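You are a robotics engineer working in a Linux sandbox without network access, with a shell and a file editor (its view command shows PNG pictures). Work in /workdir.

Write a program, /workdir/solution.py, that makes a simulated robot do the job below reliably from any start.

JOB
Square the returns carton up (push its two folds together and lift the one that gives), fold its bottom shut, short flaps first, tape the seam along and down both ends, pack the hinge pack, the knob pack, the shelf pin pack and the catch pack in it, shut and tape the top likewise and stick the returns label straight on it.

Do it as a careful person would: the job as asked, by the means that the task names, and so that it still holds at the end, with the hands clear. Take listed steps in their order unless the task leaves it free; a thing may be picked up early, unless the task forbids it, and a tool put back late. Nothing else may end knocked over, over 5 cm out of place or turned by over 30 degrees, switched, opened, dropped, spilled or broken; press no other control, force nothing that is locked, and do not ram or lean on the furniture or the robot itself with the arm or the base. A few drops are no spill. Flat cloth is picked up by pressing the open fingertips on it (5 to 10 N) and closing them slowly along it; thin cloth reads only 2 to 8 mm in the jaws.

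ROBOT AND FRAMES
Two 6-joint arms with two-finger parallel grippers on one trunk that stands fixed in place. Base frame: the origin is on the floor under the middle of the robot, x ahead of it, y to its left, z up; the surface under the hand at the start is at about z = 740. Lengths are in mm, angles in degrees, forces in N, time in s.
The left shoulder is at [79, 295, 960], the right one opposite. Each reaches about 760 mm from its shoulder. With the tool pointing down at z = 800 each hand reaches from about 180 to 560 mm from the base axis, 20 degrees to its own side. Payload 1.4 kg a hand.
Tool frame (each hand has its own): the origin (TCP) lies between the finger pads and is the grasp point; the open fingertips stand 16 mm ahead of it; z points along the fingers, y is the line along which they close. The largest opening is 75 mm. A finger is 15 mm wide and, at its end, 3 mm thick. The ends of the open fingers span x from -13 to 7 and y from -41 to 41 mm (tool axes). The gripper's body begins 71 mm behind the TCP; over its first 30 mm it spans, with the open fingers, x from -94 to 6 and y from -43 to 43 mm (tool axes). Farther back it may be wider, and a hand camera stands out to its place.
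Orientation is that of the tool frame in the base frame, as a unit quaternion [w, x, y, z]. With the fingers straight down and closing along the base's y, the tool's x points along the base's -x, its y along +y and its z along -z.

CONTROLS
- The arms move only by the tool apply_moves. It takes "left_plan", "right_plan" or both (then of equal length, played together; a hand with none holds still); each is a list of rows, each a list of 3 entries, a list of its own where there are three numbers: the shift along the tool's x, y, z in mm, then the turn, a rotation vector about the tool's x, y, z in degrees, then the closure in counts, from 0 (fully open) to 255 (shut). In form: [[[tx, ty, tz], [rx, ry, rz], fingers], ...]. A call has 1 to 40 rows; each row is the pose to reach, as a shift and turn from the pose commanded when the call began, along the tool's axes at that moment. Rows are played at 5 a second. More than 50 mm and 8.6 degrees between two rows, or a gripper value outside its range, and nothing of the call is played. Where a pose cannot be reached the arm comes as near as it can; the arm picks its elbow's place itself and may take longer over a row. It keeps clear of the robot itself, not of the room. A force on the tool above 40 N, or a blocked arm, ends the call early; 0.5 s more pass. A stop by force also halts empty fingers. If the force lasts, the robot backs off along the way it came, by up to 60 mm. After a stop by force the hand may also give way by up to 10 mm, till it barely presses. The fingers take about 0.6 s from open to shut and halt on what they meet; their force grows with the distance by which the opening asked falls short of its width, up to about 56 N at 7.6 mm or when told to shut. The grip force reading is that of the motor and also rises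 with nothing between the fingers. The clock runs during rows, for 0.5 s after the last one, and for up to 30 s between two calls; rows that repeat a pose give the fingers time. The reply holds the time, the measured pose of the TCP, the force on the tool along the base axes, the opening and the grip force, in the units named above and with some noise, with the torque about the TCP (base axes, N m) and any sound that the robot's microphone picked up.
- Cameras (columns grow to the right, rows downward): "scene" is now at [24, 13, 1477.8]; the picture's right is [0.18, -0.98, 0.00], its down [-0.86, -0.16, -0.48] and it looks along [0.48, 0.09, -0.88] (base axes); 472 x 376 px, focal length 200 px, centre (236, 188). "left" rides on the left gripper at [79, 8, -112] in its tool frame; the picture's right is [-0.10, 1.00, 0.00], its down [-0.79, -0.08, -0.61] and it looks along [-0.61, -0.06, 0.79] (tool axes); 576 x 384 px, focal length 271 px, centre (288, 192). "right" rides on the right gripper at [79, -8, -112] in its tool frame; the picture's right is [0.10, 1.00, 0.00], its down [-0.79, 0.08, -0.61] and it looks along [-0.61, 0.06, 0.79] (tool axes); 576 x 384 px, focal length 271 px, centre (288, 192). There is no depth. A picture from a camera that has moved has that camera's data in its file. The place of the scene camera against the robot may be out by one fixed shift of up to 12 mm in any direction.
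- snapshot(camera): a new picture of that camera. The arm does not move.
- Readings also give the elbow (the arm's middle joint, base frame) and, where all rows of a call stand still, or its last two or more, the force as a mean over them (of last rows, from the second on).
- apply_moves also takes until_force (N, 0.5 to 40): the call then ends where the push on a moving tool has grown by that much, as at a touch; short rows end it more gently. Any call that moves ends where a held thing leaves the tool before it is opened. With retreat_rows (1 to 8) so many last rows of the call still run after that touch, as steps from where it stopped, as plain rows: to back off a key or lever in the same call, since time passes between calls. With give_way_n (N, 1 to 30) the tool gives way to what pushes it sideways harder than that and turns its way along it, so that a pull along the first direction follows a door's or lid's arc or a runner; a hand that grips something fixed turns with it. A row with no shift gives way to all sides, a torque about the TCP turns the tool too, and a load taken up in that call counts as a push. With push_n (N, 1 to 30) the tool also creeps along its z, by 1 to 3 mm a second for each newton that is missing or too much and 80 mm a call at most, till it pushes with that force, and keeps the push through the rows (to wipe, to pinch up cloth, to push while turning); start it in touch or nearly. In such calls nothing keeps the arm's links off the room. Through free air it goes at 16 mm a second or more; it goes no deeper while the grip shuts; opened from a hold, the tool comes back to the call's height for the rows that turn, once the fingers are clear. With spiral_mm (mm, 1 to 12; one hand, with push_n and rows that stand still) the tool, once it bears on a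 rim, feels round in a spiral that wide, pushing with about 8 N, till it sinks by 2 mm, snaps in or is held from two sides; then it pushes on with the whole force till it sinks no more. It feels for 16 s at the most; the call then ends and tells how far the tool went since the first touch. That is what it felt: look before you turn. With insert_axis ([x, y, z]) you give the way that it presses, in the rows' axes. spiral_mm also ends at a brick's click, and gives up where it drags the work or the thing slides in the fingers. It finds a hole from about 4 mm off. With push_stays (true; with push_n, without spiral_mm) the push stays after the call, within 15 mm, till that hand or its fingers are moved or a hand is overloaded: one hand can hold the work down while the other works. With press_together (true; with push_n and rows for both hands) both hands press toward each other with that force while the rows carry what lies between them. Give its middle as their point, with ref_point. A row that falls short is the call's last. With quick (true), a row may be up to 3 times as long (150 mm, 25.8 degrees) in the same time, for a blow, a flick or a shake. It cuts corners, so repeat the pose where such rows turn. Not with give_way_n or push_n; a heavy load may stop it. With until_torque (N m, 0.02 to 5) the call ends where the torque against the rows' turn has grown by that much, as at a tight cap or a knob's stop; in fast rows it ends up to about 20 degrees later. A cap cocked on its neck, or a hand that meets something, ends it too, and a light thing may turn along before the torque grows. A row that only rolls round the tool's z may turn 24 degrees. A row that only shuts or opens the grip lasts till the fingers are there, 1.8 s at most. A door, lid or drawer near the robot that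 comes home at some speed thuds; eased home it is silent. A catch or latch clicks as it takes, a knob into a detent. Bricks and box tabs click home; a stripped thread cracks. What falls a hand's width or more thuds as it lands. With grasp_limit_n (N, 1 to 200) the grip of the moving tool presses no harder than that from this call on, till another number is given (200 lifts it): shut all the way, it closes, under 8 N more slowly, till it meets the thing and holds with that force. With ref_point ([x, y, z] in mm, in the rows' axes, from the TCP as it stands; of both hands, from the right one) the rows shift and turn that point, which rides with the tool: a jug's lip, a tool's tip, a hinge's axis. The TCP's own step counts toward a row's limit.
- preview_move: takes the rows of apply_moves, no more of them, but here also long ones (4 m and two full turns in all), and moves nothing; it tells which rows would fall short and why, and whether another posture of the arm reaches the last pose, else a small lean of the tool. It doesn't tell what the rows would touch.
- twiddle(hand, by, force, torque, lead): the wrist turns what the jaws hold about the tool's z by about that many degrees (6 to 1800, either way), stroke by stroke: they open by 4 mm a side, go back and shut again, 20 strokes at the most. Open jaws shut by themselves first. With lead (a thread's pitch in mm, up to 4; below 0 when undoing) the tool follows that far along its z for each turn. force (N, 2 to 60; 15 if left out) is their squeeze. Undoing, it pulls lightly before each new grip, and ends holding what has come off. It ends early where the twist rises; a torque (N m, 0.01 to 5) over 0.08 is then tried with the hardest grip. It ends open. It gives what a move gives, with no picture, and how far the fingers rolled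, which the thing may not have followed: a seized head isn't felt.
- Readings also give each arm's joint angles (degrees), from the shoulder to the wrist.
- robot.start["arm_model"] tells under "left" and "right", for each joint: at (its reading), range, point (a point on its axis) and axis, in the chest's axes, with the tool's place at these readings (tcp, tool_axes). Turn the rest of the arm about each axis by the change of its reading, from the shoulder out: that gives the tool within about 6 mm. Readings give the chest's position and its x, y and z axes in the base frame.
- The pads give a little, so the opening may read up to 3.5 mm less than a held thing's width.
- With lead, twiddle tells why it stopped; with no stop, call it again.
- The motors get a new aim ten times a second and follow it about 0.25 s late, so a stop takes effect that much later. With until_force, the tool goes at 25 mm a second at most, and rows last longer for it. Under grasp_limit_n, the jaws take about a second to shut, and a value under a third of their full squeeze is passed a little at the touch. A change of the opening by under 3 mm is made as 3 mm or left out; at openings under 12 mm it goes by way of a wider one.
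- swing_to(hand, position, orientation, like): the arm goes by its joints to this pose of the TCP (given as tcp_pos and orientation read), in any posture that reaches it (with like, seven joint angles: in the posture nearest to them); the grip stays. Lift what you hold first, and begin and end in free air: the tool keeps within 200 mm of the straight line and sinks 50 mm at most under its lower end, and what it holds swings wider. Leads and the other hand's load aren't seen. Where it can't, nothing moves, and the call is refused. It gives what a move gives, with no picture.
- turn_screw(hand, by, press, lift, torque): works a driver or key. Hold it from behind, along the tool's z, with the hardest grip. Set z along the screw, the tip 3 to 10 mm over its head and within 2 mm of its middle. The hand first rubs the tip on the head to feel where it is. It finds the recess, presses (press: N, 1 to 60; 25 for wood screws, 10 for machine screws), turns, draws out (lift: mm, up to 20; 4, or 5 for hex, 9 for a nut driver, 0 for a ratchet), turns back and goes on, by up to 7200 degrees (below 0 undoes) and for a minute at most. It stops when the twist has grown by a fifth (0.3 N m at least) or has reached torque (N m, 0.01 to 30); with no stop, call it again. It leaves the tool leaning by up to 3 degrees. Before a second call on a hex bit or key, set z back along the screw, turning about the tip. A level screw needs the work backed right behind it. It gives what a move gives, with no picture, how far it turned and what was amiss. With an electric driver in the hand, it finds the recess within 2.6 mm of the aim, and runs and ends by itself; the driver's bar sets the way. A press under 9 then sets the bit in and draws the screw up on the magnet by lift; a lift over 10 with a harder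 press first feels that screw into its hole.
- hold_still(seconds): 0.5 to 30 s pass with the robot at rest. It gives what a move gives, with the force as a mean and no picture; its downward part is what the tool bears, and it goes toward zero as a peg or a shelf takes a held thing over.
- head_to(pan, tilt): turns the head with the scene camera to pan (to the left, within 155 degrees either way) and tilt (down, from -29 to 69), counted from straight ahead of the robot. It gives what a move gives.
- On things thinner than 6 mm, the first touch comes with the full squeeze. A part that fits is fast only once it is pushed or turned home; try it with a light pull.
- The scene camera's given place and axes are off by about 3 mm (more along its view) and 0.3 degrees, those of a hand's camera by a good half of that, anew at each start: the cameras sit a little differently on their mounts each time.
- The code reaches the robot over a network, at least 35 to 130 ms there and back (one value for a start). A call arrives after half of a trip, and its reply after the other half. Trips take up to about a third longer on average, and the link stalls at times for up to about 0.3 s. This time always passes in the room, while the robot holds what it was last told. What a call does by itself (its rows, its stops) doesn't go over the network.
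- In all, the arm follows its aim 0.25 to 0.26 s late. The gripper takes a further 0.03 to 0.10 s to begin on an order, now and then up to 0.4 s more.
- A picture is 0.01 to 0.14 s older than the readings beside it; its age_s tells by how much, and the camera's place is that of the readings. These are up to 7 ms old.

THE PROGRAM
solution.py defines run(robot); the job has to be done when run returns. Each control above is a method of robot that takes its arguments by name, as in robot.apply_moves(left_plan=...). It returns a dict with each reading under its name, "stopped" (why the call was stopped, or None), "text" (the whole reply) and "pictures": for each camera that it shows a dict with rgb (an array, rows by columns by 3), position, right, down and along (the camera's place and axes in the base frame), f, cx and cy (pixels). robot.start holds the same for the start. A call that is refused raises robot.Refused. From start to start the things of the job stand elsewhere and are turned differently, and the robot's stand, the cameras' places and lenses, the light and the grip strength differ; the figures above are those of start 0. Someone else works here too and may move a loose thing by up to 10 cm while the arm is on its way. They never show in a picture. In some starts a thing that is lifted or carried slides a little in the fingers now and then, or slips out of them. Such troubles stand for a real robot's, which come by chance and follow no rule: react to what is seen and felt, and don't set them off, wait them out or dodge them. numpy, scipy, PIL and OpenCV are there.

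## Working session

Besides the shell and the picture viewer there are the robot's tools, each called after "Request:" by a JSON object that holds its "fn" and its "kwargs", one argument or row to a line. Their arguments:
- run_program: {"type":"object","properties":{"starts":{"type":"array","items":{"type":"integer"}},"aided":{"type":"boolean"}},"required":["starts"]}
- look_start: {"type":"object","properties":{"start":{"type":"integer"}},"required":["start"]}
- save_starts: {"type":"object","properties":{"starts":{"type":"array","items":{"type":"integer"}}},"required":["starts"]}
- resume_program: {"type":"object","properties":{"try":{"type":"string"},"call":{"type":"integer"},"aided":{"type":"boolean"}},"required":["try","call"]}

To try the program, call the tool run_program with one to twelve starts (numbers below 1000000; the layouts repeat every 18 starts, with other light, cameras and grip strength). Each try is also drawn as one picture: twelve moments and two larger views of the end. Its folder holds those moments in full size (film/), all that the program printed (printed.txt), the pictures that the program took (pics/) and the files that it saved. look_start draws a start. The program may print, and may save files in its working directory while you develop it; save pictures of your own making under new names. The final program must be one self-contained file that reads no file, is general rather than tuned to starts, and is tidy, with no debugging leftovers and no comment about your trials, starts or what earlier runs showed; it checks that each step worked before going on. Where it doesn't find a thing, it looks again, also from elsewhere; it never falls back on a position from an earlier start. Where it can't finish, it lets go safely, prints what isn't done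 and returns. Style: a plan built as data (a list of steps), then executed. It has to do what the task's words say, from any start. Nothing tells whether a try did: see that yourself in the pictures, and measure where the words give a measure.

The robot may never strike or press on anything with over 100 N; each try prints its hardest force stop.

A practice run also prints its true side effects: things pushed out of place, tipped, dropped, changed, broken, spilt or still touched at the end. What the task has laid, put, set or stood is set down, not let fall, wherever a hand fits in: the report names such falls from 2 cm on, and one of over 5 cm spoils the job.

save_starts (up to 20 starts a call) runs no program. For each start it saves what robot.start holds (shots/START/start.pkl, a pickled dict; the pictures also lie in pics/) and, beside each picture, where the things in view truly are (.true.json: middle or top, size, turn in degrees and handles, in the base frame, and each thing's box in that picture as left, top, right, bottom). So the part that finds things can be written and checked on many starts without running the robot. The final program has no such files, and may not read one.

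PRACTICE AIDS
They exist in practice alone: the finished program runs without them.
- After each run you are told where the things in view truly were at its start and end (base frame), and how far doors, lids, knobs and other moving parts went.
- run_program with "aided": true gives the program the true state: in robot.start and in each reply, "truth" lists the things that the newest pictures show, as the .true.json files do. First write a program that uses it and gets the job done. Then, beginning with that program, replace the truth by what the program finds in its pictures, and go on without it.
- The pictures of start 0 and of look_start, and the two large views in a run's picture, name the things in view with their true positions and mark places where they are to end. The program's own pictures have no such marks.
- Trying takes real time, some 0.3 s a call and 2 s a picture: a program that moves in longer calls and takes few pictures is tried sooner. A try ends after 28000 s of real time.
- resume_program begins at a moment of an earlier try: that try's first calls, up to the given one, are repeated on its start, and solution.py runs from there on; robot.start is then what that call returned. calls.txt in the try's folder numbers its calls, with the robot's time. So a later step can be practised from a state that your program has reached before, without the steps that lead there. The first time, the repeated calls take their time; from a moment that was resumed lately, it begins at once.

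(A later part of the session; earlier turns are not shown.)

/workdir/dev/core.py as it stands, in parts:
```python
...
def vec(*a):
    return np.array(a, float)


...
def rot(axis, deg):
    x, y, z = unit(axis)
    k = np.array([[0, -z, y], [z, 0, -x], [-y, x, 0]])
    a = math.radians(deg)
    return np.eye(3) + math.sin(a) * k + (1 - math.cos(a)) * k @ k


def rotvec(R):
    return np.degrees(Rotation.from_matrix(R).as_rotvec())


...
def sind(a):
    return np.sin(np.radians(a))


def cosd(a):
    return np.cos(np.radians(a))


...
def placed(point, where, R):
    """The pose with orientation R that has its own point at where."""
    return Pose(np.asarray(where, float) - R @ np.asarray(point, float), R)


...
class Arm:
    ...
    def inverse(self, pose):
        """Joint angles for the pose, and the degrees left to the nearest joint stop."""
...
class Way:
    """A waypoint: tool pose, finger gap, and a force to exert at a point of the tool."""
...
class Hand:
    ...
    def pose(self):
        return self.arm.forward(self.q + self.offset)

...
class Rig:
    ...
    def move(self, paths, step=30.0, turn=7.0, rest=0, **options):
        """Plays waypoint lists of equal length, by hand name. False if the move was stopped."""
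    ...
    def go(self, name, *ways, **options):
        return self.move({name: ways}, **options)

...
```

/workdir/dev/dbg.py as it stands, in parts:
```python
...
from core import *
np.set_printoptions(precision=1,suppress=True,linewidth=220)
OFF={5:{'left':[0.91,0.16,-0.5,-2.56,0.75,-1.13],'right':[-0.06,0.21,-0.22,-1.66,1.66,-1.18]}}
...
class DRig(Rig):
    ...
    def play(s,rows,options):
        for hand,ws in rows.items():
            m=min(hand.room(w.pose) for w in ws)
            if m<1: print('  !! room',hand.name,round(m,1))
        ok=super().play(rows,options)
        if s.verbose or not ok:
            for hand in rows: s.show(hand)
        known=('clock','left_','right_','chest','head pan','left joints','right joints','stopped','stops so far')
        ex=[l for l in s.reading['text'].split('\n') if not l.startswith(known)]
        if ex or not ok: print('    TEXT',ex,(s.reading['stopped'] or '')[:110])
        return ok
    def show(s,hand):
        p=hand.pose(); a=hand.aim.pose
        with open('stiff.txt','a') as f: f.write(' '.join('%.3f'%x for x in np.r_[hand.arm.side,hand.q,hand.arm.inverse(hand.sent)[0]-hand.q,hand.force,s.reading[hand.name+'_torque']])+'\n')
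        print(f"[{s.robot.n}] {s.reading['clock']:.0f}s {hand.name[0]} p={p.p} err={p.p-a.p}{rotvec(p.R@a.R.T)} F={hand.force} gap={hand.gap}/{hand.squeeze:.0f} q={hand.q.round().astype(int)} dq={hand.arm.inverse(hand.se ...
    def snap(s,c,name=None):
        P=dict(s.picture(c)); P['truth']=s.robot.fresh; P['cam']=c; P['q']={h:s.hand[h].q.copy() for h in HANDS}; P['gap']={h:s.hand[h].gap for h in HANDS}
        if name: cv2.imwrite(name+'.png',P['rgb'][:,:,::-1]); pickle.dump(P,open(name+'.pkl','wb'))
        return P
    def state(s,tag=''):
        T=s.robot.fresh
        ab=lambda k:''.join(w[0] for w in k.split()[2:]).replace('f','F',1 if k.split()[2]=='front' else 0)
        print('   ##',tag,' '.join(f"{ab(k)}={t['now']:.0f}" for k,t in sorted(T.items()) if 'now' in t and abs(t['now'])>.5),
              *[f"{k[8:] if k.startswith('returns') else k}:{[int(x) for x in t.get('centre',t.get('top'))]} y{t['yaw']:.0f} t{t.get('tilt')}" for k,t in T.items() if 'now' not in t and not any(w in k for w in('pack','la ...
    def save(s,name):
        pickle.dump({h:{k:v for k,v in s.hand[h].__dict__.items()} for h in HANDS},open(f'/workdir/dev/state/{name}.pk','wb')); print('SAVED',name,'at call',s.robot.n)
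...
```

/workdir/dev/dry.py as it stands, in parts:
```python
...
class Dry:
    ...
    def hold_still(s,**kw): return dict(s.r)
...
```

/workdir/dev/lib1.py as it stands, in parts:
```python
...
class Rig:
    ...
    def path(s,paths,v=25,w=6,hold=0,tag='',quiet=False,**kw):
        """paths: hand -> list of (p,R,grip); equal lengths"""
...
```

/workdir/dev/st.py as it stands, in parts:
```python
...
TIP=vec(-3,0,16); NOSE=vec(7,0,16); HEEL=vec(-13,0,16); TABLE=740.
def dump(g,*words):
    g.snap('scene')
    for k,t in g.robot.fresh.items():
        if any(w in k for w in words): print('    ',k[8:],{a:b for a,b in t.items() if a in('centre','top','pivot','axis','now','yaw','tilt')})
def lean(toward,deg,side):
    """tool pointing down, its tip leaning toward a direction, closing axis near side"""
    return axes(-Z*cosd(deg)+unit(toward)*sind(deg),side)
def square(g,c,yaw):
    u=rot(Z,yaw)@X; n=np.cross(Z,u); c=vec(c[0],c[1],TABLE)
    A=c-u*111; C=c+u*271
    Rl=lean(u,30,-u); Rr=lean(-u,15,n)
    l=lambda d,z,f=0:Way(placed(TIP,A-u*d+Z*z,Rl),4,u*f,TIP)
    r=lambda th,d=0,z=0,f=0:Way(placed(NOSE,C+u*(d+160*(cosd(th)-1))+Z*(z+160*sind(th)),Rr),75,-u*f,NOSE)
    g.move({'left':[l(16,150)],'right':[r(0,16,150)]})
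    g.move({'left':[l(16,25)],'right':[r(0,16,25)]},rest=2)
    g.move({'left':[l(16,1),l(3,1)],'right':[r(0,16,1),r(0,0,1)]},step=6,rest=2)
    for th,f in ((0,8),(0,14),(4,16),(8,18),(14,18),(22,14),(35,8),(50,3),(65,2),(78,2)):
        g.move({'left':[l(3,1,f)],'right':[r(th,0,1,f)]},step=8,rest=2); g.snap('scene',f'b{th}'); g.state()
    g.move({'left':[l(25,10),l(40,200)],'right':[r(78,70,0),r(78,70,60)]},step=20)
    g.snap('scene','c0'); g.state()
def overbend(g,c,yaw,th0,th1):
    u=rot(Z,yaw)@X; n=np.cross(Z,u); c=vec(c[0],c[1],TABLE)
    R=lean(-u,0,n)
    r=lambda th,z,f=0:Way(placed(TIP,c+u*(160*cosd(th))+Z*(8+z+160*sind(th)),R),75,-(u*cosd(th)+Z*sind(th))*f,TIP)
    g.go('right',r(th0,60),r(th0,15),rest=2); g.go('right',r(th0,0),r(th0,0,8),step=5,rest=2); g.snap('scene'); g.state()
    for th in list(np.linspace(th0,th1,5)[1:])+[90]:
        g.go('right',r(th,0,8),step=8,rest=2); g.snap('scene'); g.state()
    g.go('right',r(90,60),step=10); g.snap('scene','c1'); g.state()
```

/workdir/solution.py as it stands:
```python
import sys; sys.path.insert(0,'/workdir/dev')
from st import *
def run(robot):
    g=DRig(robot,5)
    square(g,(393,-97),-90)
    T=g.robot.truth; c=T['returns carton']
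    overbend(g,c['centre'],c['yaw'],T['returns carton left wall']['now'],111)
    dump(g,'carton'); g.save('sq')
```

View /workdir/runs/010_start5/film.png

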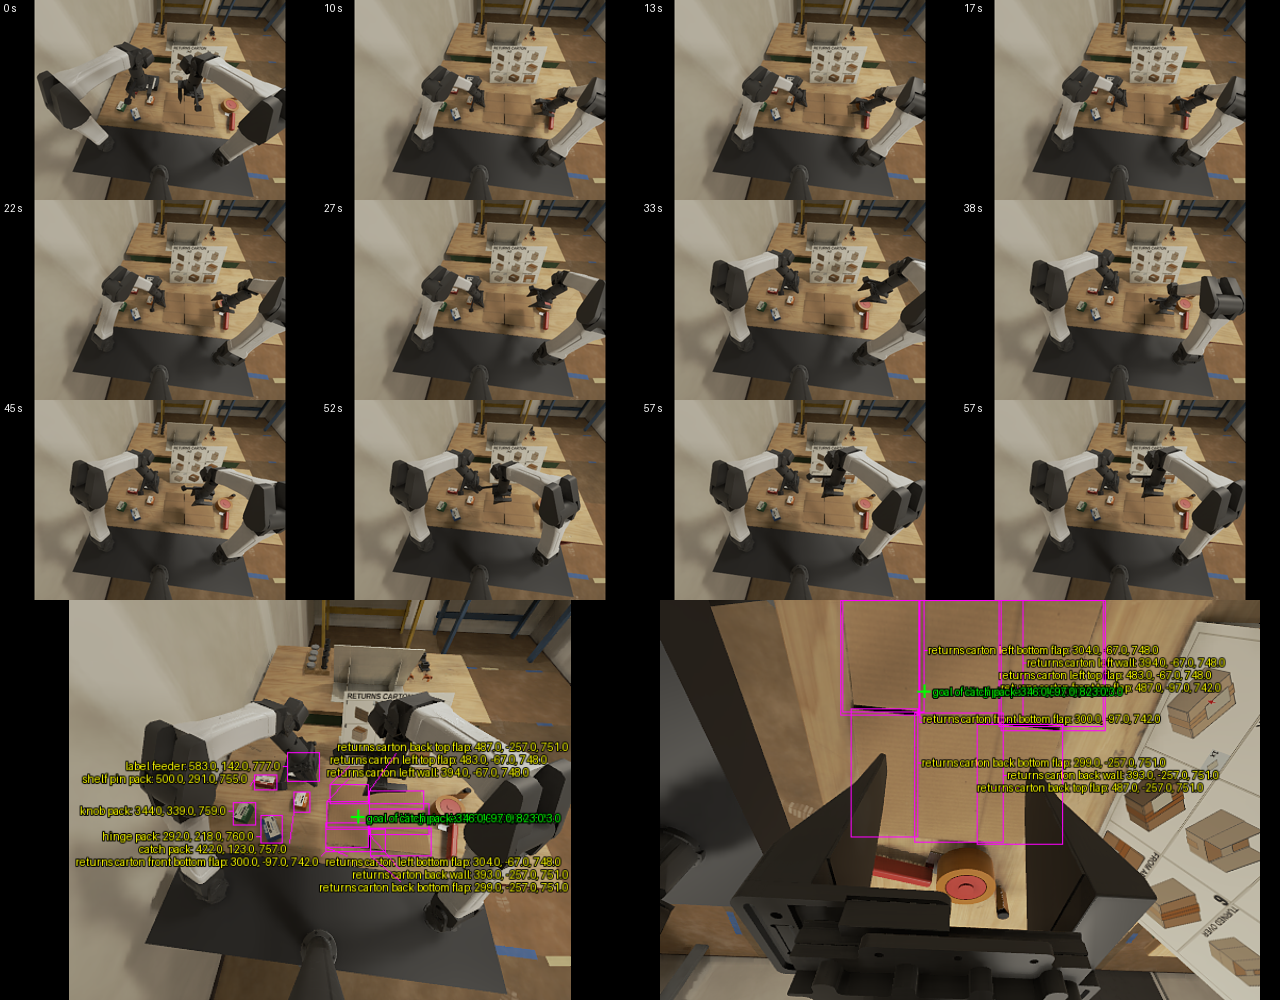

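```bash
cd /workdir; python3 - <<'E'
s=open('dev/st.py').read()
i=s.index('def square')
s=s[:i]+'''def square(g,c,yaw):
    u=rot(Z,yaw)@X; n=np.cross(Z,u); c=vec(c[0],c[1],TABLE)
    A=c-u*111; C=c+u*271
    Rl=lean(u,30,-u); Rr=lean(-u,20,-u)
    l=lambda d,z:Way(placed(TIP,A-u*d+Z*z,Rl),4,at=TIP)
    r=lambda th,d=0,z=0:Way(placed(TIP,C+u*(d+160*(cosd(th)-1))+Z*(z+160*sind(th)),Rr),4,at=TIP)
    g.move({'left':[l(18,150)],'right':[r(0,18,150)]})
    g.move({'left':[l(18,25)],'right':[r(0,18,25)]},rest=2)
    g.move({'left':[l(18,1),l(4,1)],'right':[r(0,18,1),r(0,4,1)]},step=6,rest=2)
    for th,d in ((0,-5),(0,-15),(4,-25),(8,-30),(14,-35),(22,-30),(35,-15),(50,0),(65,4),(76,4)):
        g.move({'right':[r(th,d,1)]},step=8,rest=2); g.snap('scene',f'b{th}'); g.state()
    g.move({'left':[l(25,10),l(40,200)],'right':[r(76,70,0),r(76,70,60)]},step=20)
    g.snap('scene','c0'); g.state()
def overbend(g,c,yaw,th0,th1):
    u=rot(Z,yaw)@X; n=np.cross(Z,u); c=vec(c[0],c[1],TABLE)
    R=lean(-u,0,-u)
    r=lambda th,z,f=0:Way(placed(TIP,c+u*(30+160*cosd(th))+Z*(8+z+160*sind(th)),R),4,-Z*f,TIP)
    g.go('right',r(th0,60),r(th0,15),rest=2); g.go('right',r(th0,0),r(th0,0,8),step=5,rest=2); g.snap('scene'); g.state()
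    for th in list(np.linspace(th0,th1,5)[1:])+[90]:
        g.go('right',r(th,0,8),step=8,rest=2); g.snap('scene'); g.state()
    g.go('right',r(90,60),step=10); g.snap('scene','c1'); g.state()
'''
open('dev/st.py','w').write(s)
s=open('dev/dbg.py').read()
s=s.replace("if s.verbose or not ok:","if s.verbose or not ok:").replace('''print(f"[{s.robot.n}] {s.reading['clock']:.0f}s {hand.name[0]} p={p.p} err={p.p-a.p}{rotvec(p.R@a.R.T)} F={hand.force} gap={hand.gap}/{hand.squeeze:.0f} q={hand.q.round().astype(int)} dq={hand.arm.inverse(hand.sent)[0]-hand.q}")''','''I=lambda v:' '.join('%.0f'%x for x in v)
        print(f"[{s.robot.n}] {hand.name[0]} p={I(p.p)} e={I(p.p-a.p)}|{I(rotvec(p.R@a.R.T))} F={I(hand.force)} g={hand.gap:.0f}/{hand.squeeze:.0f} q={I(hand.q)}")''')
open('dev/dbg.py','w').write(s)
E
sed -i "s/dump(g,'carton'); g.save('sq')/dump(g,'carton'); g.save('sq'); print('.'*2400)/" solution.py
```

```text
(no output)
```

Request:
{"fn": "run_program", "kwargs": {
  "starts": [5],
  "aided": true
}}

```text
start 5: the program ran to its end; ended at 53 s after 41 calls; force stops 0; side effects: none; picture: runs/011_start5/film.png
truly, at the start (base frame, mm): returns carton middle [393.0, -97.0, 742.0], turned -90.0 degrees; hinge pack middle [292.0, 218.0, 760.0], turned 31.0 degrees; returns carton inside top [346.0, -97.0, 823.0], turned -90.0 degrees; knob pack middle [344.0, 339.0, 759.0], turned 170.0 degrees; shelf pin pack middle [500.0, 291.0, 755.0], turned 85.0 degrees; catch pack middle [422.0, 123.0, 757.0], turned 173.0 degrees; returns label middle [558.0, 144.0, 815.0], turned -94.0 degrees; returns carton left bottom flap middle [304.0, -67.0, 748.0], turned to 0.0 degrees (shut 90.0, open 0.0); returns carton front bottom flap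 middle [300.0, -97.0, 742.0], turned to 0.0 degrees (shut 90.0, open 0.0); returns carton left wall middle [394.0, -67.0, 748.0], turned to 2.0 degrees (shut 90.0, open 0.0); returns carton back bottom flap middle [299.0, -257.0, 751.0], turned to 0.0 degrees (shut 90.0, open 0.0); returns carton back wall middle [393.0, -257.0, 751.0], turned to 178.0 degrees (shut 90.0, open 0.0); returns carton left top flap middle [483.0, -67.0, 748.0], turned to 0.0 degrees (shut 90.0, open 0.0); returns carton front top flap middle [487.0, -97.0, 742.0], turned to 0.0 degrees (shut 90.0, open 0.0); returns carton back top flap middle [487.0, -257.0, 751.0], turned to 0.0 degrees (shut 90.0, open 0.0); label feeder middle [583.0, 142.0, 777.0], turned -94.0 degrees
truly, at the end (base frame, mm): returns carton middle [396.0, -68.0, 742.0], turned -89.0 degrees; hinge pack middle [292.0, 218.0, 760.0], turned 31.0 degrees; returns carton inside top [349.0, -69.0, 824.0], turned -89.0 degrees; knob pack middle [344.0, 339.0, 759.0], turned 170.0 degrees; shelf pin pack middle [500.0, 291.0, 755.0], turned 85.0 degrees; catch pack middle [422.0, 123.0, 757.0], turned 173.0 degrees; returns label middle [558.0, 144.0, 815.0], turned -94.0 degrees; returns carton left wall middle [396.0, -38.0, 748.0], turned to 2.0 degrees (shut 90.0, open 0.0); returns carton left bottom flap middle [306.0, -40.0, 748.0], turned to 0.3 degrees (shut 90.0, open 0.0); returns carton left top flap middle [486.0, -37.0, 748.0], turned to 0.3 degrees (shut 90.0, open 0.0); returns carton front top flap middle [490.0, -67.0, 742.0], turned to -0.0 degrees (shut 90.0, open 0.0); returns carton front bottom flap middle [303.0, -70.0, 742.0], turned to -0.0 degrees (shut 90.0, open 0.0); returns carton back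 wall middle [399.0, -228.0, 751.0], turned to 178.0 degrees (shut 90.0, open 0.0); label feeder middle [583.0, 142.0, 777.0], turned -94.0 degrees; returns carton back top flap middle [493.0, -227.0, 751.0], turned to 0.2 degrees (shut 90.0, open 0.0); returns carton back bottom flap middle [305.0, -230.0, 751.0], turned to 0.3 degrees (shut 90.0, open 0.0)
truly, parts that move: returns carton left bottom flap turns from 90 (shut) to 0 (open) degrees: 0 at the start, 0 to 0.3 on the way, 0.3 at the end; returns carton front bottom flap turns from 90 (shut) to 0 (open) degrees: 0 at the start, 0 to 0 on the way, -0 at the end; returns carton left wall turns from 90 (shut) to 0 (open) degrees: 2 at the start, 2 to 2.2 on the way, 2 at the end; returns carton back bottom flap turns from 90 (shut) to 0 (open) degrees: 0 at the start, 0 to 0.3 on the way, 0.3 at the end; returns carton back wall turns from 90 (shut) to 0 (open) degrees: 178 at the start, 177.8 to 178 on the way, 178 at the end; returns carton left top flap turns from 90 (shut) to 0 (open) degrees: 0 at the start, 0 to 0.3 on the way, 0.3 at the end; returns carton front top flap turns from 90 (shut) to 0 (open) degrees: 0 at the start, 0 to 0 on the way, -0 at the end; returns carton back top flap turns from 90 (shut) to 0 (open) degrees: 0 at the start, 0 to 0.2 on the way, 0.2 at the end
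51.0], 'axis': [0.02, -1.0, 0.0], 'pivot': [346.0, -229.0, 751.0], 'now': 0.3}
SAVED sq at call 41
.............................................................................................................................................................................................................................................................................................................................................................................................................................................................................................................................................................................................................................................................................................................................................................................................................................................................................................................................................................................................................................................................................................................................................................................................................................................................................................................................................................................................................................................................................................................................................................................................................................................................................................................................................................................................................................................................................................................................................................................................................................................................................................................................................................................................................................................................................................................................................................................................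...................................................................................................
```

```bash
cd /workdir; cut -c1-170 runs/011_start5/printed.txt
```

```text
[1] l p=387 44 903 e=-3 4 -1|1 -0 -0 F=-2 1 -0 g=4/0 q=24 30 90 50 64 29
[1] r p=392 -395 905 e=2 -3 -0|-1 -0 -1 F=-3 2 -0 g=4/0 q=-22 32 82 74 71 -20
[2] l p=391 41 779 e=1 1 -0|1 -0 0 F=0 0 2 g=4/0 q=24 43 100 26 63 30
[2] r p=389 -394 783 e=-1 -2 3|-0 0 -0 F=-0 1 2 g=4/0 q=-22 43 94 52 70 -21
[3] l p=389 28 755 e=-1 2 0|0 -0 -0 F=-4 3 3 g=4/0 q=26 47 100 22 63 31
[3] r p=388 -381 755 e=-2 -3 -1|-0 0 1 F=2 -3 1 g=4/0 q=-20 46 96 47 70 -20
[4] r p=387 -373 756 e=-3 -4 -0|-1 0 1 F=4 -2 -1 g=4/0 q=-19 45 98 46 70 -19
   ##  bw=178 lw=2 carton:[395, -88, 742] y-91 t0 red tape gun:[398, -488, 769] y-16 t0
[6] r p=387 -370 755 e=-3 -12 -1|-3 -0 1 F=4 -8 5 g=4/0 q=-18 44 100 44 72 -19
   ##  bw=178 lw=2 carton:[395, -87, 742] y-91 t0 red tape gun:[398, -488, 769] y-16 t0
[8] r p=394 -367 760 e=4 -19 -7|-5 -1 2 F=3 -8 -2 g=3/0 q=-16 42 100 43 74 -18
   ##  bw=178 lw=2 carton:[397, -86, 743] y-89 t1 red tape gun:[398, -488, 769] y-16 t0
[10] r p=399 -366 770 e=9 -24 -8|-6 -2 2 F=3 -9 -2 g=3/0 q=-15 41 100 43 74 -17
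   ##  bw=178 lw=2 carton:[398, -85, 746] y-89 t2 red tape gun:[398, -488, 769] y-16 t0
[12] r p=401 -363 785 e=11 -29 -10|-7 -3 2 F=1 -10 -2 g=3/0 q=-14 38 100 44 76 -16
   ##  bw=178 lw=2 carton:[399, -84, 750] y-88 t4 red tape gun:[398, -488, 769] y-16 t0
[14] r p=400 -360 806 e=10 -28 -10|-8 -3 2 F=-0 -12 -1 g=3/0 q=-14 35 99 48 76 -16
   ##  bw=178 lw=2 carton:[398, -83, 756] y-89 t8 red tape gun:[398, -488, 769] y-16 t0
[16] r p=397 -355 839 e=7 -26 -9|-7 -2 2 F=0 -9 -1 g=3/0 q=-14 32 97 54 75 -15
   ##  bw=178 lw=2 carton:[397, -82, 766] y-89 t13 red tape gun:[398, -488, 769] y-16 t0
[18] r p=399 -345 871 e=9 -29 -8|-7 -3 2 F=1 -11 1 g=3/0 q=-12 29 94 59 76 -13
   ##  bw=178 lw=2 carton:[398, -79, 775] y-89 t17 red tape gun:[398, -488, 769] y-16 t0
[20] r p=401 -330 894 e=11 -45 -7|-12 -3 3 F=1 -19 4 g=2/0 q=-8 26 93 62 80 -10
   ##  bw=178 lw=2 carton:[398, -74, 781] y-88 t21 red tape gun:[398, -488, 769] y-16 t0
[22] r p=401 -319 902 e=11 -63 -9|-17 -4 4 F=2 -24 9 g=2/0 q=-4 24 93 62 85 -7
   ##  bw=178 lw=2 carton:[399, -69, 784] y-88 t23 red tape gun:[398, -488, 769] y-16 t0
[24] l p=394 61 951 e=4 -1 -3|0 -1 1 F=0 -0 -2 g=4/0 q=22 26 84 59 63 28
[24] r p=391 -324 967 e=1 -2 -3|-1 0 -1 F=1 0 -1 g=4/0 q=-12 26 77 82 69 -11
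   ##  bw=178 lw=2 carton:[396, -68, 742] y-89 t0 red tape gun:[398, -488, 769] y-16 t0
[26] r p=395 -256 786 e=-1 2 1|0 0 0 F=0 -0 1 g=4/0 q=7 36 103 43 88 6
[27] r p=394 -257 767 e=-2 1 -3|0 0 0 F=1 1 0 g=4/0 q=7 39 104 39 88 6
   ##  bw=178 lw=2 carton:[396, -68, 742] y-89 t0 red tape gun:[398, -488, 769] y-16 t0
[29] r p=397 -237 836 e=1 1 -6|0 -0 1 F=-1 -0 -2 g=4/0 q=10 31 98 52 88 9
   ##  bw=178 lw=2 carton:[396, -68, 742] y-89 t0 red tape gun:[398, -488, 769] y-16 t0
[31] r p=397 -188 890 e=2 -1 -7|-0 -0 0 F=-2 -0 -1 g=4/0 q=17 30 88 64 88 16
   ##  bw=178 lw=2 carton:[396, -68, 742] y-89 t0
[33] r p=396 -115 919 e=2 0 -4|-0 -0 0 F=-4 -2 -1 g=4/0 q=26 34 73 74 89 26
   ##  bw=178 lw=2 carton:[396, -68, 742] y-89 t0
[35] r p=394 -41 907 e=2 -0 -6|-0 -1 0 F=-4 -4 -3 g=4/0 q=35 44 60 78 89 35
   ##  bw=178 lw=2 carton:[396, -68, 742] y-89 t0
[37] r p=394 -99 918 e=1 -1 -6|-1 0 -1 F=4 2 1 g=4/0 q=28 37 70 76 89 29
   ##  bw=178 lw=2 carton:[396, -68, 742] y-89 t0
  !! room right -1.2
[39] r p=407 -91 982 e=13 7 -2|1 -3 -0 F=-4 -3 -2 g=4/0 q=28 38 53 87 89 29
   ##  bw=178 lw=2 carton:[396, -68, 742] y-89 t0
     carton {'centre': [396.0, -68.0, 742.0], 'yaw': -89.0, 'tilt': 0}
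     carton inside {'top': [349.0, -69.0, 824.0], 'yaw': -89.0}
     carton left wall {'centre': [396.0, -38.0, 748.0], 'axis': [-1.0, -0.02, 0.0], 'pivot': [397.0, -118.0, 749.0], 'now': 2.0}
     carton left bottom flap {'centre': [306.0, -40.0, 748.0], 'axis': [0.02, -1.0, 0.03], 'pivot': [347.0, -39.0, 748.0], 'now': 0.3}
     carton left top flap {'centre': [486.0, -37.0, 748.0], 'axis': [-0.02, 1.0, -0.03], 'pivot': [445.0, -38.0, 748.0], 'now': 0.3}
     carton front top flap {'centre': [490.0, -67.0, 742.0], 'axis': [0.02, -1.0, 0.0], 'pivot': [449.0, -68.0, 742.0], 'now': -0.0}
     carton front bottom flap {'centre': [303.0, -70.0, 742.0], 'axis': [-0.02, 1.0, 0.0], 'pivot': [343.0, -69.0, 742.0], 'now': -0.0}
     carton back wall {'centre': [399.0, -228.0, 751.0], 'axis': [-1.0, -0.02, 0.0], 'pivot': [401.0, -338.0, 749.0], 'now': 178.0}
     carton back top flap {'centre': [493.0, -227.0, 751.0], 'axis': [-0.02, 1.0, 0.0], 'pivot': [452.0, -227.0, 751.0], 'now': 0.2}
     carton back bottom flap {'centre': [305.0, -230.0, 751.0], 'axis': [0.02, -1.0, 0.0], 'pivot': [346.0, -229.0, 751.0], 'now': 0.3}
SAVED sq at call 41
..........................................................................................................................................................................
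```

```bash
cd /workdir; python3 - <<'E'
s=open('dev/dbg.py').read()
s=s.replace("np.set_printoptions","""import builtins
def log(*a,**k):
    with open('log.txt','a') as f: builtins.print(*a,file=f)
if not os.environ.get('DRY'): print=log
np.set_printoptions""",1)
open('dev/dbg.py','w').write(s)
s=open('dev/st.py').read()
i=s.index('def square'); j=s.index('def overbend')
s=s[:i]+'''def square(g,c,yaw):
    u=rot(Z,yaw)@X; n=np.cross(Z,u); c=vec(c[0],c[1],TABLE)
    A=c-u*110+Z*4; C=c+u*270+Z*9.6
    Rl=lean(u,35,-u); Rr=lean(-u,30,-u); nl=vec(-3,-3,16); nr=vec(-3,3,16)
    l=lambda d,z=0,f=0:Way(placed(nl,A-u*d+Z*z,Rl),0,u*f,at=nl)
    r=lambda th,d=0,z=0,f=0:Way(placed(nr,C+u*(d+160*(cosd(th)-1))+Z*(z+160*sind(th)),Rr),0,-u*f,at=nr)
    def tell(): print('      noses',g.left.pose()@nl,g.right.pose()@nr)
    g.move({'left':[l(12,150)],'right':[r(0,10,150)]})
    g.move({'left':[l(12,25)],'right':[r(0,10,25)]},rest=2)
    g.move({'left':[l(12)],'right':[r(0,10)]},step=6,rest=2); tell()
    g.move({'left':[l(-4)],'right':[r(0,-4)]},step=3,rest=2); tell(); g.snap('left','l0'); g.snap('right','r0')
    for f in (4,8,12,16,20,24,28):
        g.move({'left':[l(-2,0,f*.9)],'right':[r(1,-2,0,f)]},step=4,rest=1); tell(); g.snap('scene',f'b{f}'); g.state()
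        if g.robot.truth['returns carton left wall']['now']>10: break
    else: return
    for th in (50,65,76):
        g.move({'left':[l(0,0,2)],'right':[r(th,0,0,2)]},step=8,rest=2); g.snap('scene',f'b{th}'); g.state()
    g.move({'left':[l(25,10),l(40,200)],'right':[r(76,70,0),r(76,70,60)]},step=20)
    g.snap('scene','c0'); g.state()
'''+s[j:]
open('dev/st.py','w').write(s)
E
cat > solution.py <<'E'
import sys; sys.path.insert(0,'/workdir/dev')
from st import *
def run(robot):
    g=DRig(robot,5)
    square(g,(393,-97),-90)
    T=g.robot.truth; c=T['returns carton']
    if T['returns carton left wall']['now']>10:
        overbend(g,c['centre'],c['yaw'],T['returns carton left wall']['now'],111)
        dump(g,'carton'); g.save('sq')
    robot.head_to(pan=150,tilt=-20)
E
cat > lg <<'E'
#!/bin/bash
d=$(ls -d /workdir/runs/* | tail -${1:-1} | head -1); echo $d; cat $d/log.txt | cut -c1-${2:-190}
E
chmod +x lg
```

```text
(no output)
```

Request:
{"fn": "run_program", "kwargs": {
  "starts": [5],
  "aided": true
}}

```text
start 5: the program ran to its end; ended at 24 s after 21 calls; force stops 0; side effects: returns is still touched; returns right is still touched; returns back is still touched; returns left is still touched; picture: runs/012_start5/film.png
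truly, at the start (base frame, mm): returns carton middle [393.0, -97.0, 742.0], turned -90.0 degrees; hinge pack middle [292.0, 218.0, 760.0], turned 31.0 degrees; returns carton inside top [346.0, -97.0, 823.0], turned -90.0 degrees; knob pack middle [344.0, 339.0, 759.0], turned 170.0 degrees; shelf pin pack middle [500.0, 291.0, 755.0], turned 85.0 degrees; catch pack middle [422.0, 123.0, 757.0], turned 173.0 degrees; returns label middle [558.0, 144.0, 815.0], turned -94.0 degrees; returns carton left bottom flap middle [304.0, -67.0, 748.0], turned to 0.0 degrees (shut 90.0, open 0.0); returns carton front bottom flap middle [300.0, -97.0, 742.0], turned to 0.0 degrees (shut 90.0, open 0.0); returns carton left wall middle [394.0, -67.0, 748.0], turned to 2.0 degrees (shut 90.0, open 0.0); returns carton back bottom flap middle [299.0, -257.0, 751.0], turned to 0.0 degrees (shut 90.0, open 0.0); returns carton back wall middle [393.0, -257.0, 751.0], turned to 178.0 degrees (shut 90.0, open 0.0); returns carton left top flap middle [483.0, -67.0, 748.0], turned to 0.0 degrees (shut 90.0, open 0.0); returns carton front top flap middle [487.0, -97.0, 742.0], turned to 0.0 degrees (shut 90.0, open 0.0); returns carton back top flap middle [487.0, -257.0, 751.0], turned to 0.0 degrees (shut 90.0, open 0.0); label feeder middle [583.0, 142.0, 777.0], turned -94.0 degrees
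truly, at the end (base frame, mm): returns carton middle [389.0, -89.0, 742.0], turned -88.0 degrees; returns carton inside top [342.0, -90.0, 823.0], turned -88.0 degrees; shelf pin pack middle [500.0, 291.0, 755.0], turned 85.0 degrees; catch pack middle [422.0, 123.0, 757.0], turned 173.0 degrees; returns label middle [558.0, 144.0, 815.0], turned -94.0 degrees; returns carton left wall middle [388.0, -59.0, 749.0], turned to 2.1 degrees (shut 90.0, open 0.0); returns carton right wall middle [396.0, -279.0, 745.0], turned to 2.1 degrees (shut 90.0, open 0.0); returns carton left bottom flap middle [298.0, -62.0, 749.0], turned to 0.0 degrees (shut 90.0, open 0.0); returns carton back wall middle [395.0, -249.0, 752.0], turned to 177.9 degrees (shut 90.0, open 0.0); returns carton right bottom flap middle [306.0, -282.0, 745.0], turned to -0.0 degrees (shut 90.0, open 0.0); red tape gun middle [398.0, -488.0, 769.0], turned -16.0 degrees; returns carton left top flap middle [478.0, -55.0, 749.0], turned to 0.0 degrees (shut 90.0, open 0.0); returns carton front bottom flap middle [296.0, -92.0, 742.0], turned to 0.0 degrees (shut 90.0, open 0.0); returns carton back bottom flap middle [301.0, -252.0, 752.0], turned to 0.0 degrees (shut 90.0, open 0.0); returns carton back top flap middle [489.0, -245.0, 752.0], turned to 0.0 degrees (shut 90.0, open 0.0); label feeder middle [583.0, 142.0, 777.0], turned -94.0 degrees
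truly, parts that move: returns carton left bottom flap turns from 90 (shut) to 0 (open) degrees: 0 at the start, 0 to 0 on the way, 0 at the end; returns carton front bottom flap turns from 90 (shut) to 0 (open) degrees: 0 at the start, 0 to 0 on the way, 0 at the end; returns carton left wall turns from 90 (shut) to 0 (open) degrees: 2 at the start, 2 to 2.7 on the way, 2.1 at the end; returns carton back bottom flap turns from 90 (shut) to 0 (open) degrees: 0 at the start, 0 to 0 on the way, 0 at the end; returns carton back wall turns from 90 (shut) to 0 (open) degrees: 178 at the start, 177.3 to 178 on the way, 177.9 at the end; returns carton left top flap turns from 90 (shut) to 0 (open) degrees: 0 at the start, 0 to 0 on the way, 0 at the end; returns carton front top flap turns from 90 (shut) to 0 (open) degrees: 0 at the start, 0 to 0 on the way, 0 at the end; returns carton back top flap turns from 90 (shut) to 0 (open) degrees: 0 at the start, 0 to 0 on the way, 0 at the end
```

```bash
cd /workdir; ./lg
```

```text
/workdir/runs/012_start5
[1] l p=388 39 905 e=-2 3 -1|1 -0 -0 F=-1 0 0 g=0/40 q=23 29 93 45 59 29
[1] r p=391 -392 912 e=1 -4 -0|-1 -0 -1 F=-4 2 -0 g=0/42 q=-25 36 77 81 62 -26
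[2] l p=391 38 780 e=1 2 -1|0 -0 -0 F=-0 1 2 g=0/40 q=23 43 102 22 58 30
[2] r p=389 -390 791 e=-1 -2 4|-0 0 -0 F=-0 0 2 g=0/42 q=-25 47 88 60 62 -26
[3] l p=390 38 756 e=0 1 0|0 -0 -0 F=-1 1 2 g=0/39 q=23 46 103 18 58 30
[3] r p=388 -390 764 e=-2 -2 2|-0 0 -0 F=-2 1 2 g=0/42 q=-25 50 89 56 62 -26
      noses [393.4  26.2 744.1] [ 391.2 -379.2  751.8]
[4] l p=390 22 756 e=-0 1 0|-0 -0 -1 F=-4 2 2 g=0/40 q=25 47 101 17 58 31
[4] r p=388 -377 760 e=-2 -3 -2|-1 0 1 F=2 -3 -0 g=0/42 q=-23 50 92 53 62 -25
      noses [392.8  10.  744.3] [ 390.9 -366.2  747.1]
[7] l p=390 21 756 e=-0 -1 1|-0 -0 -1 F=0 4 -1 g=0/40 q=25 47 101 18 58 31
[7] r p=390 -375 762 e=-0 0 -3|-0 -0 0 F=1 -4 -2 g=0/42 q=-23 49 92 54 61 -25
      noses [392.9   9.7 744.8] [ 392.7 -364.6  749.9]
   ##  bw=178 lw=2 rw=2 carton:[395, -92, 743] y-90 t0 red tape gun:[398, -488, 769] y-16 t0
[9] l p=388 21 757 e=-2 -2 1|-0 0 -1 F=-3 7 1 g=0/40 q=25 47 101 18 58 32
[9] r p=391 -373 763 e=1 2 -1|0 -0 0 F=-2 -6 -0 g=0/42 q=-23 49 92 53 61 -25
      noses [391.1   9.4 745.1] [ 393.8 -362.8  751. ]
   ##  bw=178 lw=2 rw=2 carton:[394, -91, 743] y-90 t0 red tape gun:[398, -488, 769] y-16 t0
[11] l p=386 21 756 e=-4 -2 0|0 0 -1 F=-0 10 1 g=0/40 q=26 47 101 18 58 32
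[11] r p=392 -372 763 e=2 3 -2|0 -1 1 F=2 -12 -1 g=0/42 q=-22 49 92 53 61 -25
      noses [388.9   8.9 744.4] [ 394.7 -361.6  750.6]
   ##  bw=178 lw=2 rw=2 carton:[393, -90, 742] y-90 t0 red tape gun:[398, -488, 769] y-16 t0
[13] l p=385 20 757 e=-5 -3 1|-0 0 -1 F=1 12 -1 g=0/39 q=26 47 101 18 58 32
[13] r p=393 -371 763 e=3 4 -2|0 -1 1 F=-2 -11 0 g=0/42 q=-22 49 92 53 61 -25
      noses [387.8   8.  745.1] [ 396.  -360.5  750.6]
   ##  bw=177 lw=3 rw=3 carton:[393, -90, 742] y-89 t0 red tape gun:[398, -488, 769] y-16 t0
[15] l p=383 19 757 e=-7 -4 1|0 1 -1 F=-3 18 1 g=0/39 q=26 47 101 18 58 32
[15] r p=394 -370 763 e=4 5 -2|0 -1 1 F=2 -16 0 g=0/42 q=-22 49 91 53 60 -25
      noses [385.7   7.4 745.3] [ 397.2 -359.7  750.7]
   ##  bw=177 lw=3 rw=3 carton:[392, -90, 742] y-89 t0 red tape gun:[398, -488, 769] y-16 t0
[17] l p=381 18 757 e=-9 -4 1|0 1 -1 F=-1 21 1 g=0/39 q=26 47 101 19 58 32
[17] r p=394 -369 762 e=4 7 -3|0 -1 1 F=0 -20 0 g=0/42 q=-22 49 92 52 60 -25
      noses [383.4   6.5 745.3] [ 397.3 -358.2  749.9]
   ##  bw=178 lw=2 rw=2 carton:[391, -90, 742] y-89 t0 red tape gun:[398, -488, 769] y-16 t0
[19] l p=379 19 757 e=-11 -4 2|0 2 -1 F=-5 25 2 g=0/39 q=26 47 101 20 58 32
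[19] r p=395 -367 762 e=5 8 -3|0 -1 1 F=-2 -22 1 g=0/42 q=-22 49 92 52 60 -25
      noses [381.5   7.3 745.9] [ 398.3 -356.4  749.5]
   ##  bw=178 lw=2 rw=2 carton:[389, -89, 742] y-88 t0 red tape gun:[398, -488, 769] y-16 t0
```

```bash
cd /workdir; python3 - <<'E'
s=open('dev/st.py').read()
i=s.index('    for f in (4,8'); j=s.index("    g.move({'left':[l(25,10)")
s=s[:i]+'''    for th,f in ((0,16),(1.5,18),(3,18),(5,18),(8,18),(14,16),(25,12),(40,8),(60,5),(76,4)):
        g.move({'left':[l(0,0,f*.9)],'right':[r(th,0,0,f)]},step=6,rest=1); tell(); g.snap('scene',f'b{th}'); g.state()
'''+s[j:]
open('dev/st.py','w').write(s)
E
```

```text
(no output)
```

Request:
{"fn": "run_program", "kwargs": {
  "starts": [5],
  "aided": true
}}

```text
start 5: the program ran to its end; ended at 59 s after 45 calls; force stops 0; side effects: none; picture: runs/013_start5/film.png
truly, at the start (base frame, mm): returns carton middle [393.0, -97.0, 742.0], turned -90.0 degrees; hinge pack middle [292.0, 218.0, 760.0], turned 31.0 degrees; returns carton inside top [346.0, -97.0, 823.0], turned -90.0 degrees; knob pack middle [344.0, 339.0, 759.0], turned 170.0 degrees; shelf pin pack middle [500.0, 291.0, 755.0], turned 85.0 degrees; catch pack middle [422.0, 123.0, 757.0], turned 173.0 degrees; returns label middle [558.0, 144.0, 815.0], turned -94.0 degrees; returns carton left bottom flap middle [304.0, -67.0, 748.0], turned to 0.0 degrees (shut 90.0, open 0.0); returns carton front bottom flap middle [300.0, -97.0, 742.0], turned to 0.0 degrees (shut 90.0, open 0.0); returns carton left wall middle [394.0, -67.0, 748.0], turned to 2.0 degrees (shut 90.0, open 0.0); returns carton back bottom flap middle [299.0, -257.0, 751.0], turned to 0.0 degrees (shut 90.0, open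 0.0); returns carton back wall middle [393.0, -257.0, 751.0], turned to 178.0 degrees (shut 90.0, open 0.0); returns carton left top flap middle [483.0, -67.0, 748.0], turned to 0.0 degrees (shut 90.0, open 0.0); returns carton front top flap middle [487.0, -97.0, 742.0], turned to 0.0 degrees (shut 90.0, open 0.0); returns carton back top flap middle [487.0, -257.0, 751.0], turned to 0.0 degrees (shut 90.0, open 0.0); label feeder middle [583.0, 142.0, 777.0], turned -94.0 degrees
truly, at the end (base frame, mm): returns carton middle [393.0, -84.0, 742.0], turned -91.0 degrees; hinge pack middle [292.0, 218.0, 760.0], turned 31.0 degrees; returns carton inside top [346.0, -83.0, 823.0], turned -91.0 degrees; shelf pin pack middle [500.0, 291.0, 755.0], turned 85.0 degrees; catch pack middle [422.0, 123.0, 757.0], turned 173.0 degrees; returns label middle [558.0, 144.0, 815.0], turned -94.0 degrees; returns carton left wall middle [394.0, -48.0, 773.0], turned to 19.8 degrees (shut 90.0, open 0.0); returns carton back wall middle [389.0, -234.0, 800.0], turned to 160.2 degrees (shut 90.0, open 0.0); returns carton left bottom flap middle [304.0, -46.0, 773.0], turned to -0.0 degrees (shut 90.0, open 0.0); returns carton left top flap middle [484.0, -51.0, 773.0], turned to 0.0 degrees (shut 90.0, open 0.0); returns carton back bottom flap middle [295.0, -232.0, 800.0], turned to 0.0 degrees (shut 90.0, open 0.0); returns carton back top flap middle [483.0, -237.0, 800.0], turned to 0.0 degrees (shut 90.0, open 0.0); returns carton front bottom flap middle [299.0, -81.0, 742.0], turned to 0.5 degrees (shut 90.0, open 0.0); returns carton front top flap middle [487.0, -86.0, 742.0], turned to 1.0 degrees (shut 90.0, open 0.0); label feeder middle [583.0, 142.0, 777.0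], turned -94.0 degrees; carton leaflet middle [745.0, -219.0, 873.0], turned -85.0 degrees
truly, parts that move: returns carton left bottom flap turns from 90 (shut) to 0 (open) degrees: 0 at the start, 0 to 0 on the way, -0 at the end; returns carton front bottom flap turns from 90 (shut) to 0 (open) degrees: 0 at the start, 0 to 0.5 on the way, 0.5 at the end; returns carton left wall turns from 90 (shut) to 0 (open) degrees: 2 at the start, 2 to 74.6 on the way, 19.8 at the end; returns carton back bottom flap turns from 90 (shut) to 0 (open) degrees: 0 at the start, 0 to 0 on the way, 0 at the end; returns carton back wall turns from 90 (shut) to 0 (open) degrees: 178 at the start, 105.4 to 178 on the way, 160.2 at the end; returns carton left top flap turns from 90 (shut) to 0 (open) degrees: 0 at the start, 0 to 0 on the way, 0 at the end; returns carton front top flap turns from 90 (shut) to 0 (open) degrees: 0 at the start, 0 to 1 on the way, 1 at the end; returns carton back top flap turns from 90 (shut) to 0 (open) degrees: 0 at the start, 0 to 0 on the way, 0 at the end
```

```bash
cd /workdir; ./lg | tail -n +12
```

```text
[7] l p=386 19 756 e=-4 -5 1|-0 0 -1 F=2 10 -1 g=0/39 q=26 47 102 18 58 32
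[7] r p=393 -372 763 e=3 5 1|0 -0 1 F=-2 -10 1 g=0/43 q=-22 50 91 54 60 -25
      noses [389.    7.7 744.8] [ 395.8 -361.4  750.3]
   ##  bw=177 lw=3 rw=3 carton:[393, -91, 742] y-89 t0 red tape gun:[398, -488, 769] y-16 t0
[9] l p=386 20 756 e=-4 -5 1|-0 0 -1 F=-3 13 1 g=0/39 q=26 47 101 18 58 32
[9] r p=393 -371 763 e=3 6 -3|0 -0 1 F=1 -14 -1 g=0/42 q=-22 49 91 53 60 -25
      noses [389.    8.3 744.6] [ 395.6 -360.4  750.6]
   ##  bw=178 lw=2 rw=2 carton:[392, -90, 742] y-89 t0 red tape gun:[398, -488, 769] y-16 t0
[11] l p=386 20 756 e=-4 -5 1|-0 0 -1 F=-2 14 -0 g=0/39 q=26 47 101 18 58 32
[11] r p=393 -371 766 e=3 6 -4|0 -0 1 F=1 -13 -2 g=0/42 q=-22 49 91 54 60 -25
      noses [388.6   8.4 744.5] [ 396.  -360.5  754.1]
   ##  bw=176 lw=4 rw=4 carton:[392, -90, 742] y-89 t0 red tape gun:[398, -488, 769] y-16 t0
[13] l p=386 20 756 e=-4 -5 1|-0 0 -1 F=-3 14 -0 g=0/39 q=26 47 101 18 58 32
[13] r p=392 -371 773 e=2 6 -3|1 -0 1 F=1 -13 -2 g=0/42 q=-22 48 91 55 60 -25
      noses [389.2   8.1 744.9] [ 395.4 -360.   760.7]
   ##  bw=174 lw=6 rw=6 carton:[392, -90, 742] y-89 t0 red tape gun:[398, -488, 769] y-16 t0
[15] l p=386 20 756 e=-4 -5 1|-0 0 -1 F=-2 14 0 g=0/40 q=26 47 101 18 58 32
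[15] r p=394 -370 781 e=4 6 -4|1 -0 1 F=1 -14 -2 g=0/42 q=-22 48 90 56 60 -25
      noses [388.9   8.3 744.8] [ 396.5 -358.8  768.3]
   ##  bw=171 lw=9 rw=9 carton:[392, -90, 742] y-89 t0 red tape gun:[398, -488, 769] y-16 t0
[17] l p=386 20 756 e=-4 -4 0|-0 0 -1 F=1 10 -1 g=0/39 q=26 47 101 18 58 32
[17] r p=392 -367 797 e=2 6 -3|1 -0 1 F=1 -12 -2 g=0/43 q=-22 45 91 59 60 -25
      noses [388.3   8.6 744.5] [ 394.5 -356.   785.3]
   ##  bw=165 lw=15 rw=15 carton:[392, -91, 742] y-89 t0 red tape gun:[398, -488, 769] y-16 t0
[19] l p=386 21 756 e=-4 -4 0|-0 0 -1 F=4 8 1 g=0/40 q=25 47 102 18 58 31
[19] r p=391 -355 829 e=1 7 -1|1 -0 0 F=2 -9 1 g=0/42 q=-21 40 91 62 59 -23
      noses [388.6   9.3 744.5] [ 394.4 -344.6  816.4]
   ##  bw=153 lw=27 rw=27 carton:[391, -91, 742] y-89 t0 red tape gun:[398, -488, 769] y-16 t0
[21] l p=387 22 755 e=-3 -3 -0|-0 0 -1 F=-2 4 -1 g=0/39 q=25 47 102 18 58 31
[21] r p=390 -333 865 e=0 7 -0|2 -0 0 F=2 -5 -1 g=0/42 q=-18 35 91 66 58 -20
      noses [389.5  10.  744. ] [ 393.1 -321.8  852.5]
   ##  bw=138 lw=42 rw=42 carton:[391, -91, 743] y-90 t0
[23] l p=388 23 756 e=-2 -1 0|-0 0 -0 F=-0 2 -1 g=0/39 q=25 47 101 18 58 31
[23] r p=390 -294 900 e=-0 4 -0|1 -0 0 F=2 -3 -1 g=0/43 q=-12 29 91 68 58 -13
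      noses [391.3  11.6 744.3] [ 392.5 -282.9  888.1]
   ##  bw=121 lw=59 rw=59 carton:[392, -91, 745] y-90 t1
[25] l p=389 23 756 e=-1 -1 0|-0 0 -0 F=-2 3 -0 g=0/40 q=25 47 101 18 58 31
[25] r p=389 -255 917 e=-1 1 -0|1 1 0 F=4 -4 0 g=0/42 q=-6 26 92 68 58 -6
      noses [391.8  11.7 744.1] [ 391.4 -244.2  904.5]
   ##  bw=105 lw=75 rw=75 carton:[392, -92, 746] y-90 t1
[27] l p=394 64 952 e=4 -1 -4|0 -1 1 F=-0 -0 -1 g=0/40 q=20 25 88 55 58 26
[27] r p=394 -326 974 e=4 1 -3|0 -1 -0 F=0 0 -2 g=0/42 q=-16 29 74 87 59 -17
   ##  bw=160 lw=20 rw=20 carton:[393, -84, 742] y-91 t0
[29] r p=387 -263 834 e=0 1 0|0 0 1 F=-0 0 1 g=4/0 q=6 29 102 51 88 7
[30] r p=386 -265 815 e=-1 -0 -3|0 0 0 F=-4 -0 1 g=4/0 q=5 31 104 47 88 7
   ##  bw=160 lw=20 rw=20 carton:[393, -84, 742] y-91 t0
[32] r p=389 -232 865 e=1 -1 -8|0 -0 1 F=0 -1 -2 g=4/0 q=10 27 97 57 88 12
   ##  bw=160 lw=20 rw=20 carton:[393, -84, 742] y-91 t0
[34] r p=390 -180 904 e=1 -0 -5|0 -1 0 F=-2 -1 0 g=4/0 q=18 27 88 66 88 20
   ##  bw=160 lw=20 rw=20 carton:[393, -84, 742] y-91 t0
[36] r p=392 -120 920 e=2 -1 -4|-0 -0 0 F=-4 -2 -1 g=4/0 q=26 33 76 73 89 28
   ##  bw=160 lw=20 rw=20 carton:[393, -84, 742] y-91 t0
[38] r p=393 -57 908 e=3 -0 -5|-0 -1 1 F=-6 -4 -2 g=4/0 q=33 41 64 76 89 35
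   ##  bw=160 lw=20 rw=20 carton:[393, -84, 742] y-91 t0
[40] r p=392 -115 918 e=2 -1 -6|-1 0 -1 F=5 2 0 g=4/0 q=26 34 74 74 89 29
   ##  bw=160 lw=20 rw=20 carton:[393, -84, 742] y-91 t0
[42] r p=395 -112 983 e=5 2 -1|0 -1 -0 F=-3 -2 -3 g=4/0 q=26 34 59 87 89 29
   ##  bw=160 lw=20 rw=20 carton:[393, -84, 742] y-91 t0
     carton {'centre': [393.0, -84.0, 742.0], 'yaw': -91.0, 'tilt': 0}
     carton inside {'top': [346.0, -83.0, 823.0], 'yaw': -91.0}
     carton left wall {'centre': [394.0, -48.0, 773.0], 'axis': [-1.0, 0.03, 0.0], 'pivot': [392.0, -124.0, 798.0], 'now': 19.8}
     carton back wall {'centre': [389.0, -234.0, 800.0], 'axis': [-1.0, 0.03, 0.0], 'pivot': [386.0, -344.0, 798.0], 'now': 160.2}
     carton left bottom flap {'centre': [304.0, -46.0, 773.0], 'axis': [-0.02, -0.94, 0.34], 'pivot': [345.0, -47.0, 773.0], 'now': -0.0}
     carton left top flap {'centre': [484.0, -51.0, 773.0], 'axis': [0.02, 0.94, -0.34], 'pivot': [443.0, -50.0, 773.0], 'now': 0.0}
     carton back bottom flap {'centre': [295.0, -232.0, 800.0], 'axis': [-0.03, -1.0, 0.0], 'pivot': [336.0, -233.0, 800.0], 'now': 0.0}
     carton back top flap {'centre': [483.0, -237.0, 800.0], 'axis': [0.03, 1.0, 0.0], 'pivot': [442.0, -236.0, 800.0], 'now': 0.0}
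     carton front bottom flap {'centre': [299.0, -81.0, 742.0], 'axis': [0.03, 1.0, 0.0], 'pivot': [340.0, -82.0, 742.0], 'now': 0.5}
     carton right wall {'centre': [388.0, -270.0, 769.0], 'axis': [-1.0, 0.03, 0.0], 'pivot': [390.0, -194.0, 743.0], 'now': 19.8}
SAVED sq at call 44
```

```bash
cd /workdir; sed -n 20,27p runs/013_start5/calls.txt | cut -c1-100; cat > solution.py <<'E'
import sys; sys.path.insert(0,'/workdir/dev')
from st import *
def run(robot):
    g=DRig(robot,5); g.verbose=False
    u=-Y; c=vec(392,-92,TABLE)
    A=c-u*110+Z*4; D=c+u*110+Z*4
    nl=vec(-3,-3,16); nr=vec(-3,3,16); Rr=lean(-u,30,-u)
    g.go('left',Way(placed(nl,A-u*6+Z*2,lean(u,46,-u)),0,at=nl),turn=3)
    def r(th,rad=150): return Way(placed(nr,D+rad*(u*cosd(th)+Z*sind(th))+4*(u*sind(th)-Z*cosd(th)),Rr),0,at=nr)
    def ang(): g.snap('scene'); return g.robot.truth['returns carton left wall']['now']
    now=59
    def arc(to):
        nonlocal now
        g.go('right',*[r(t) for t in np.linspace(now,to,int(abs(to-now)/4)+2)],step=12,rest=1); now=to
    for top,wait in ((60,0),(75,0),(75,6),(85,0),(92,0),(92,6),(100,0),(106,0),(112,0)):
        arc(top)
        if wait: robot.hold_still(seconds=wait)
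        a=ang(); F=g.right.force; Fl=g.left.force; arc(max(15,top-60)); b=ang(); robot.hold_still(seconds=2); print(top,wait,a,b,ang(),F,Fl); g.state()
    robot.head_to(pan=150,tilt=-20)
E
```

```text
20 21.6 s snapshot
21 24.3 s apply_moves
22 24.4 s snapshot
23 27.6 s apply_moves
24 27.8 s snapshot
25 30.3 s apply_moves
26 30.5 s snapshot
27 34.0 s apply_moves
```

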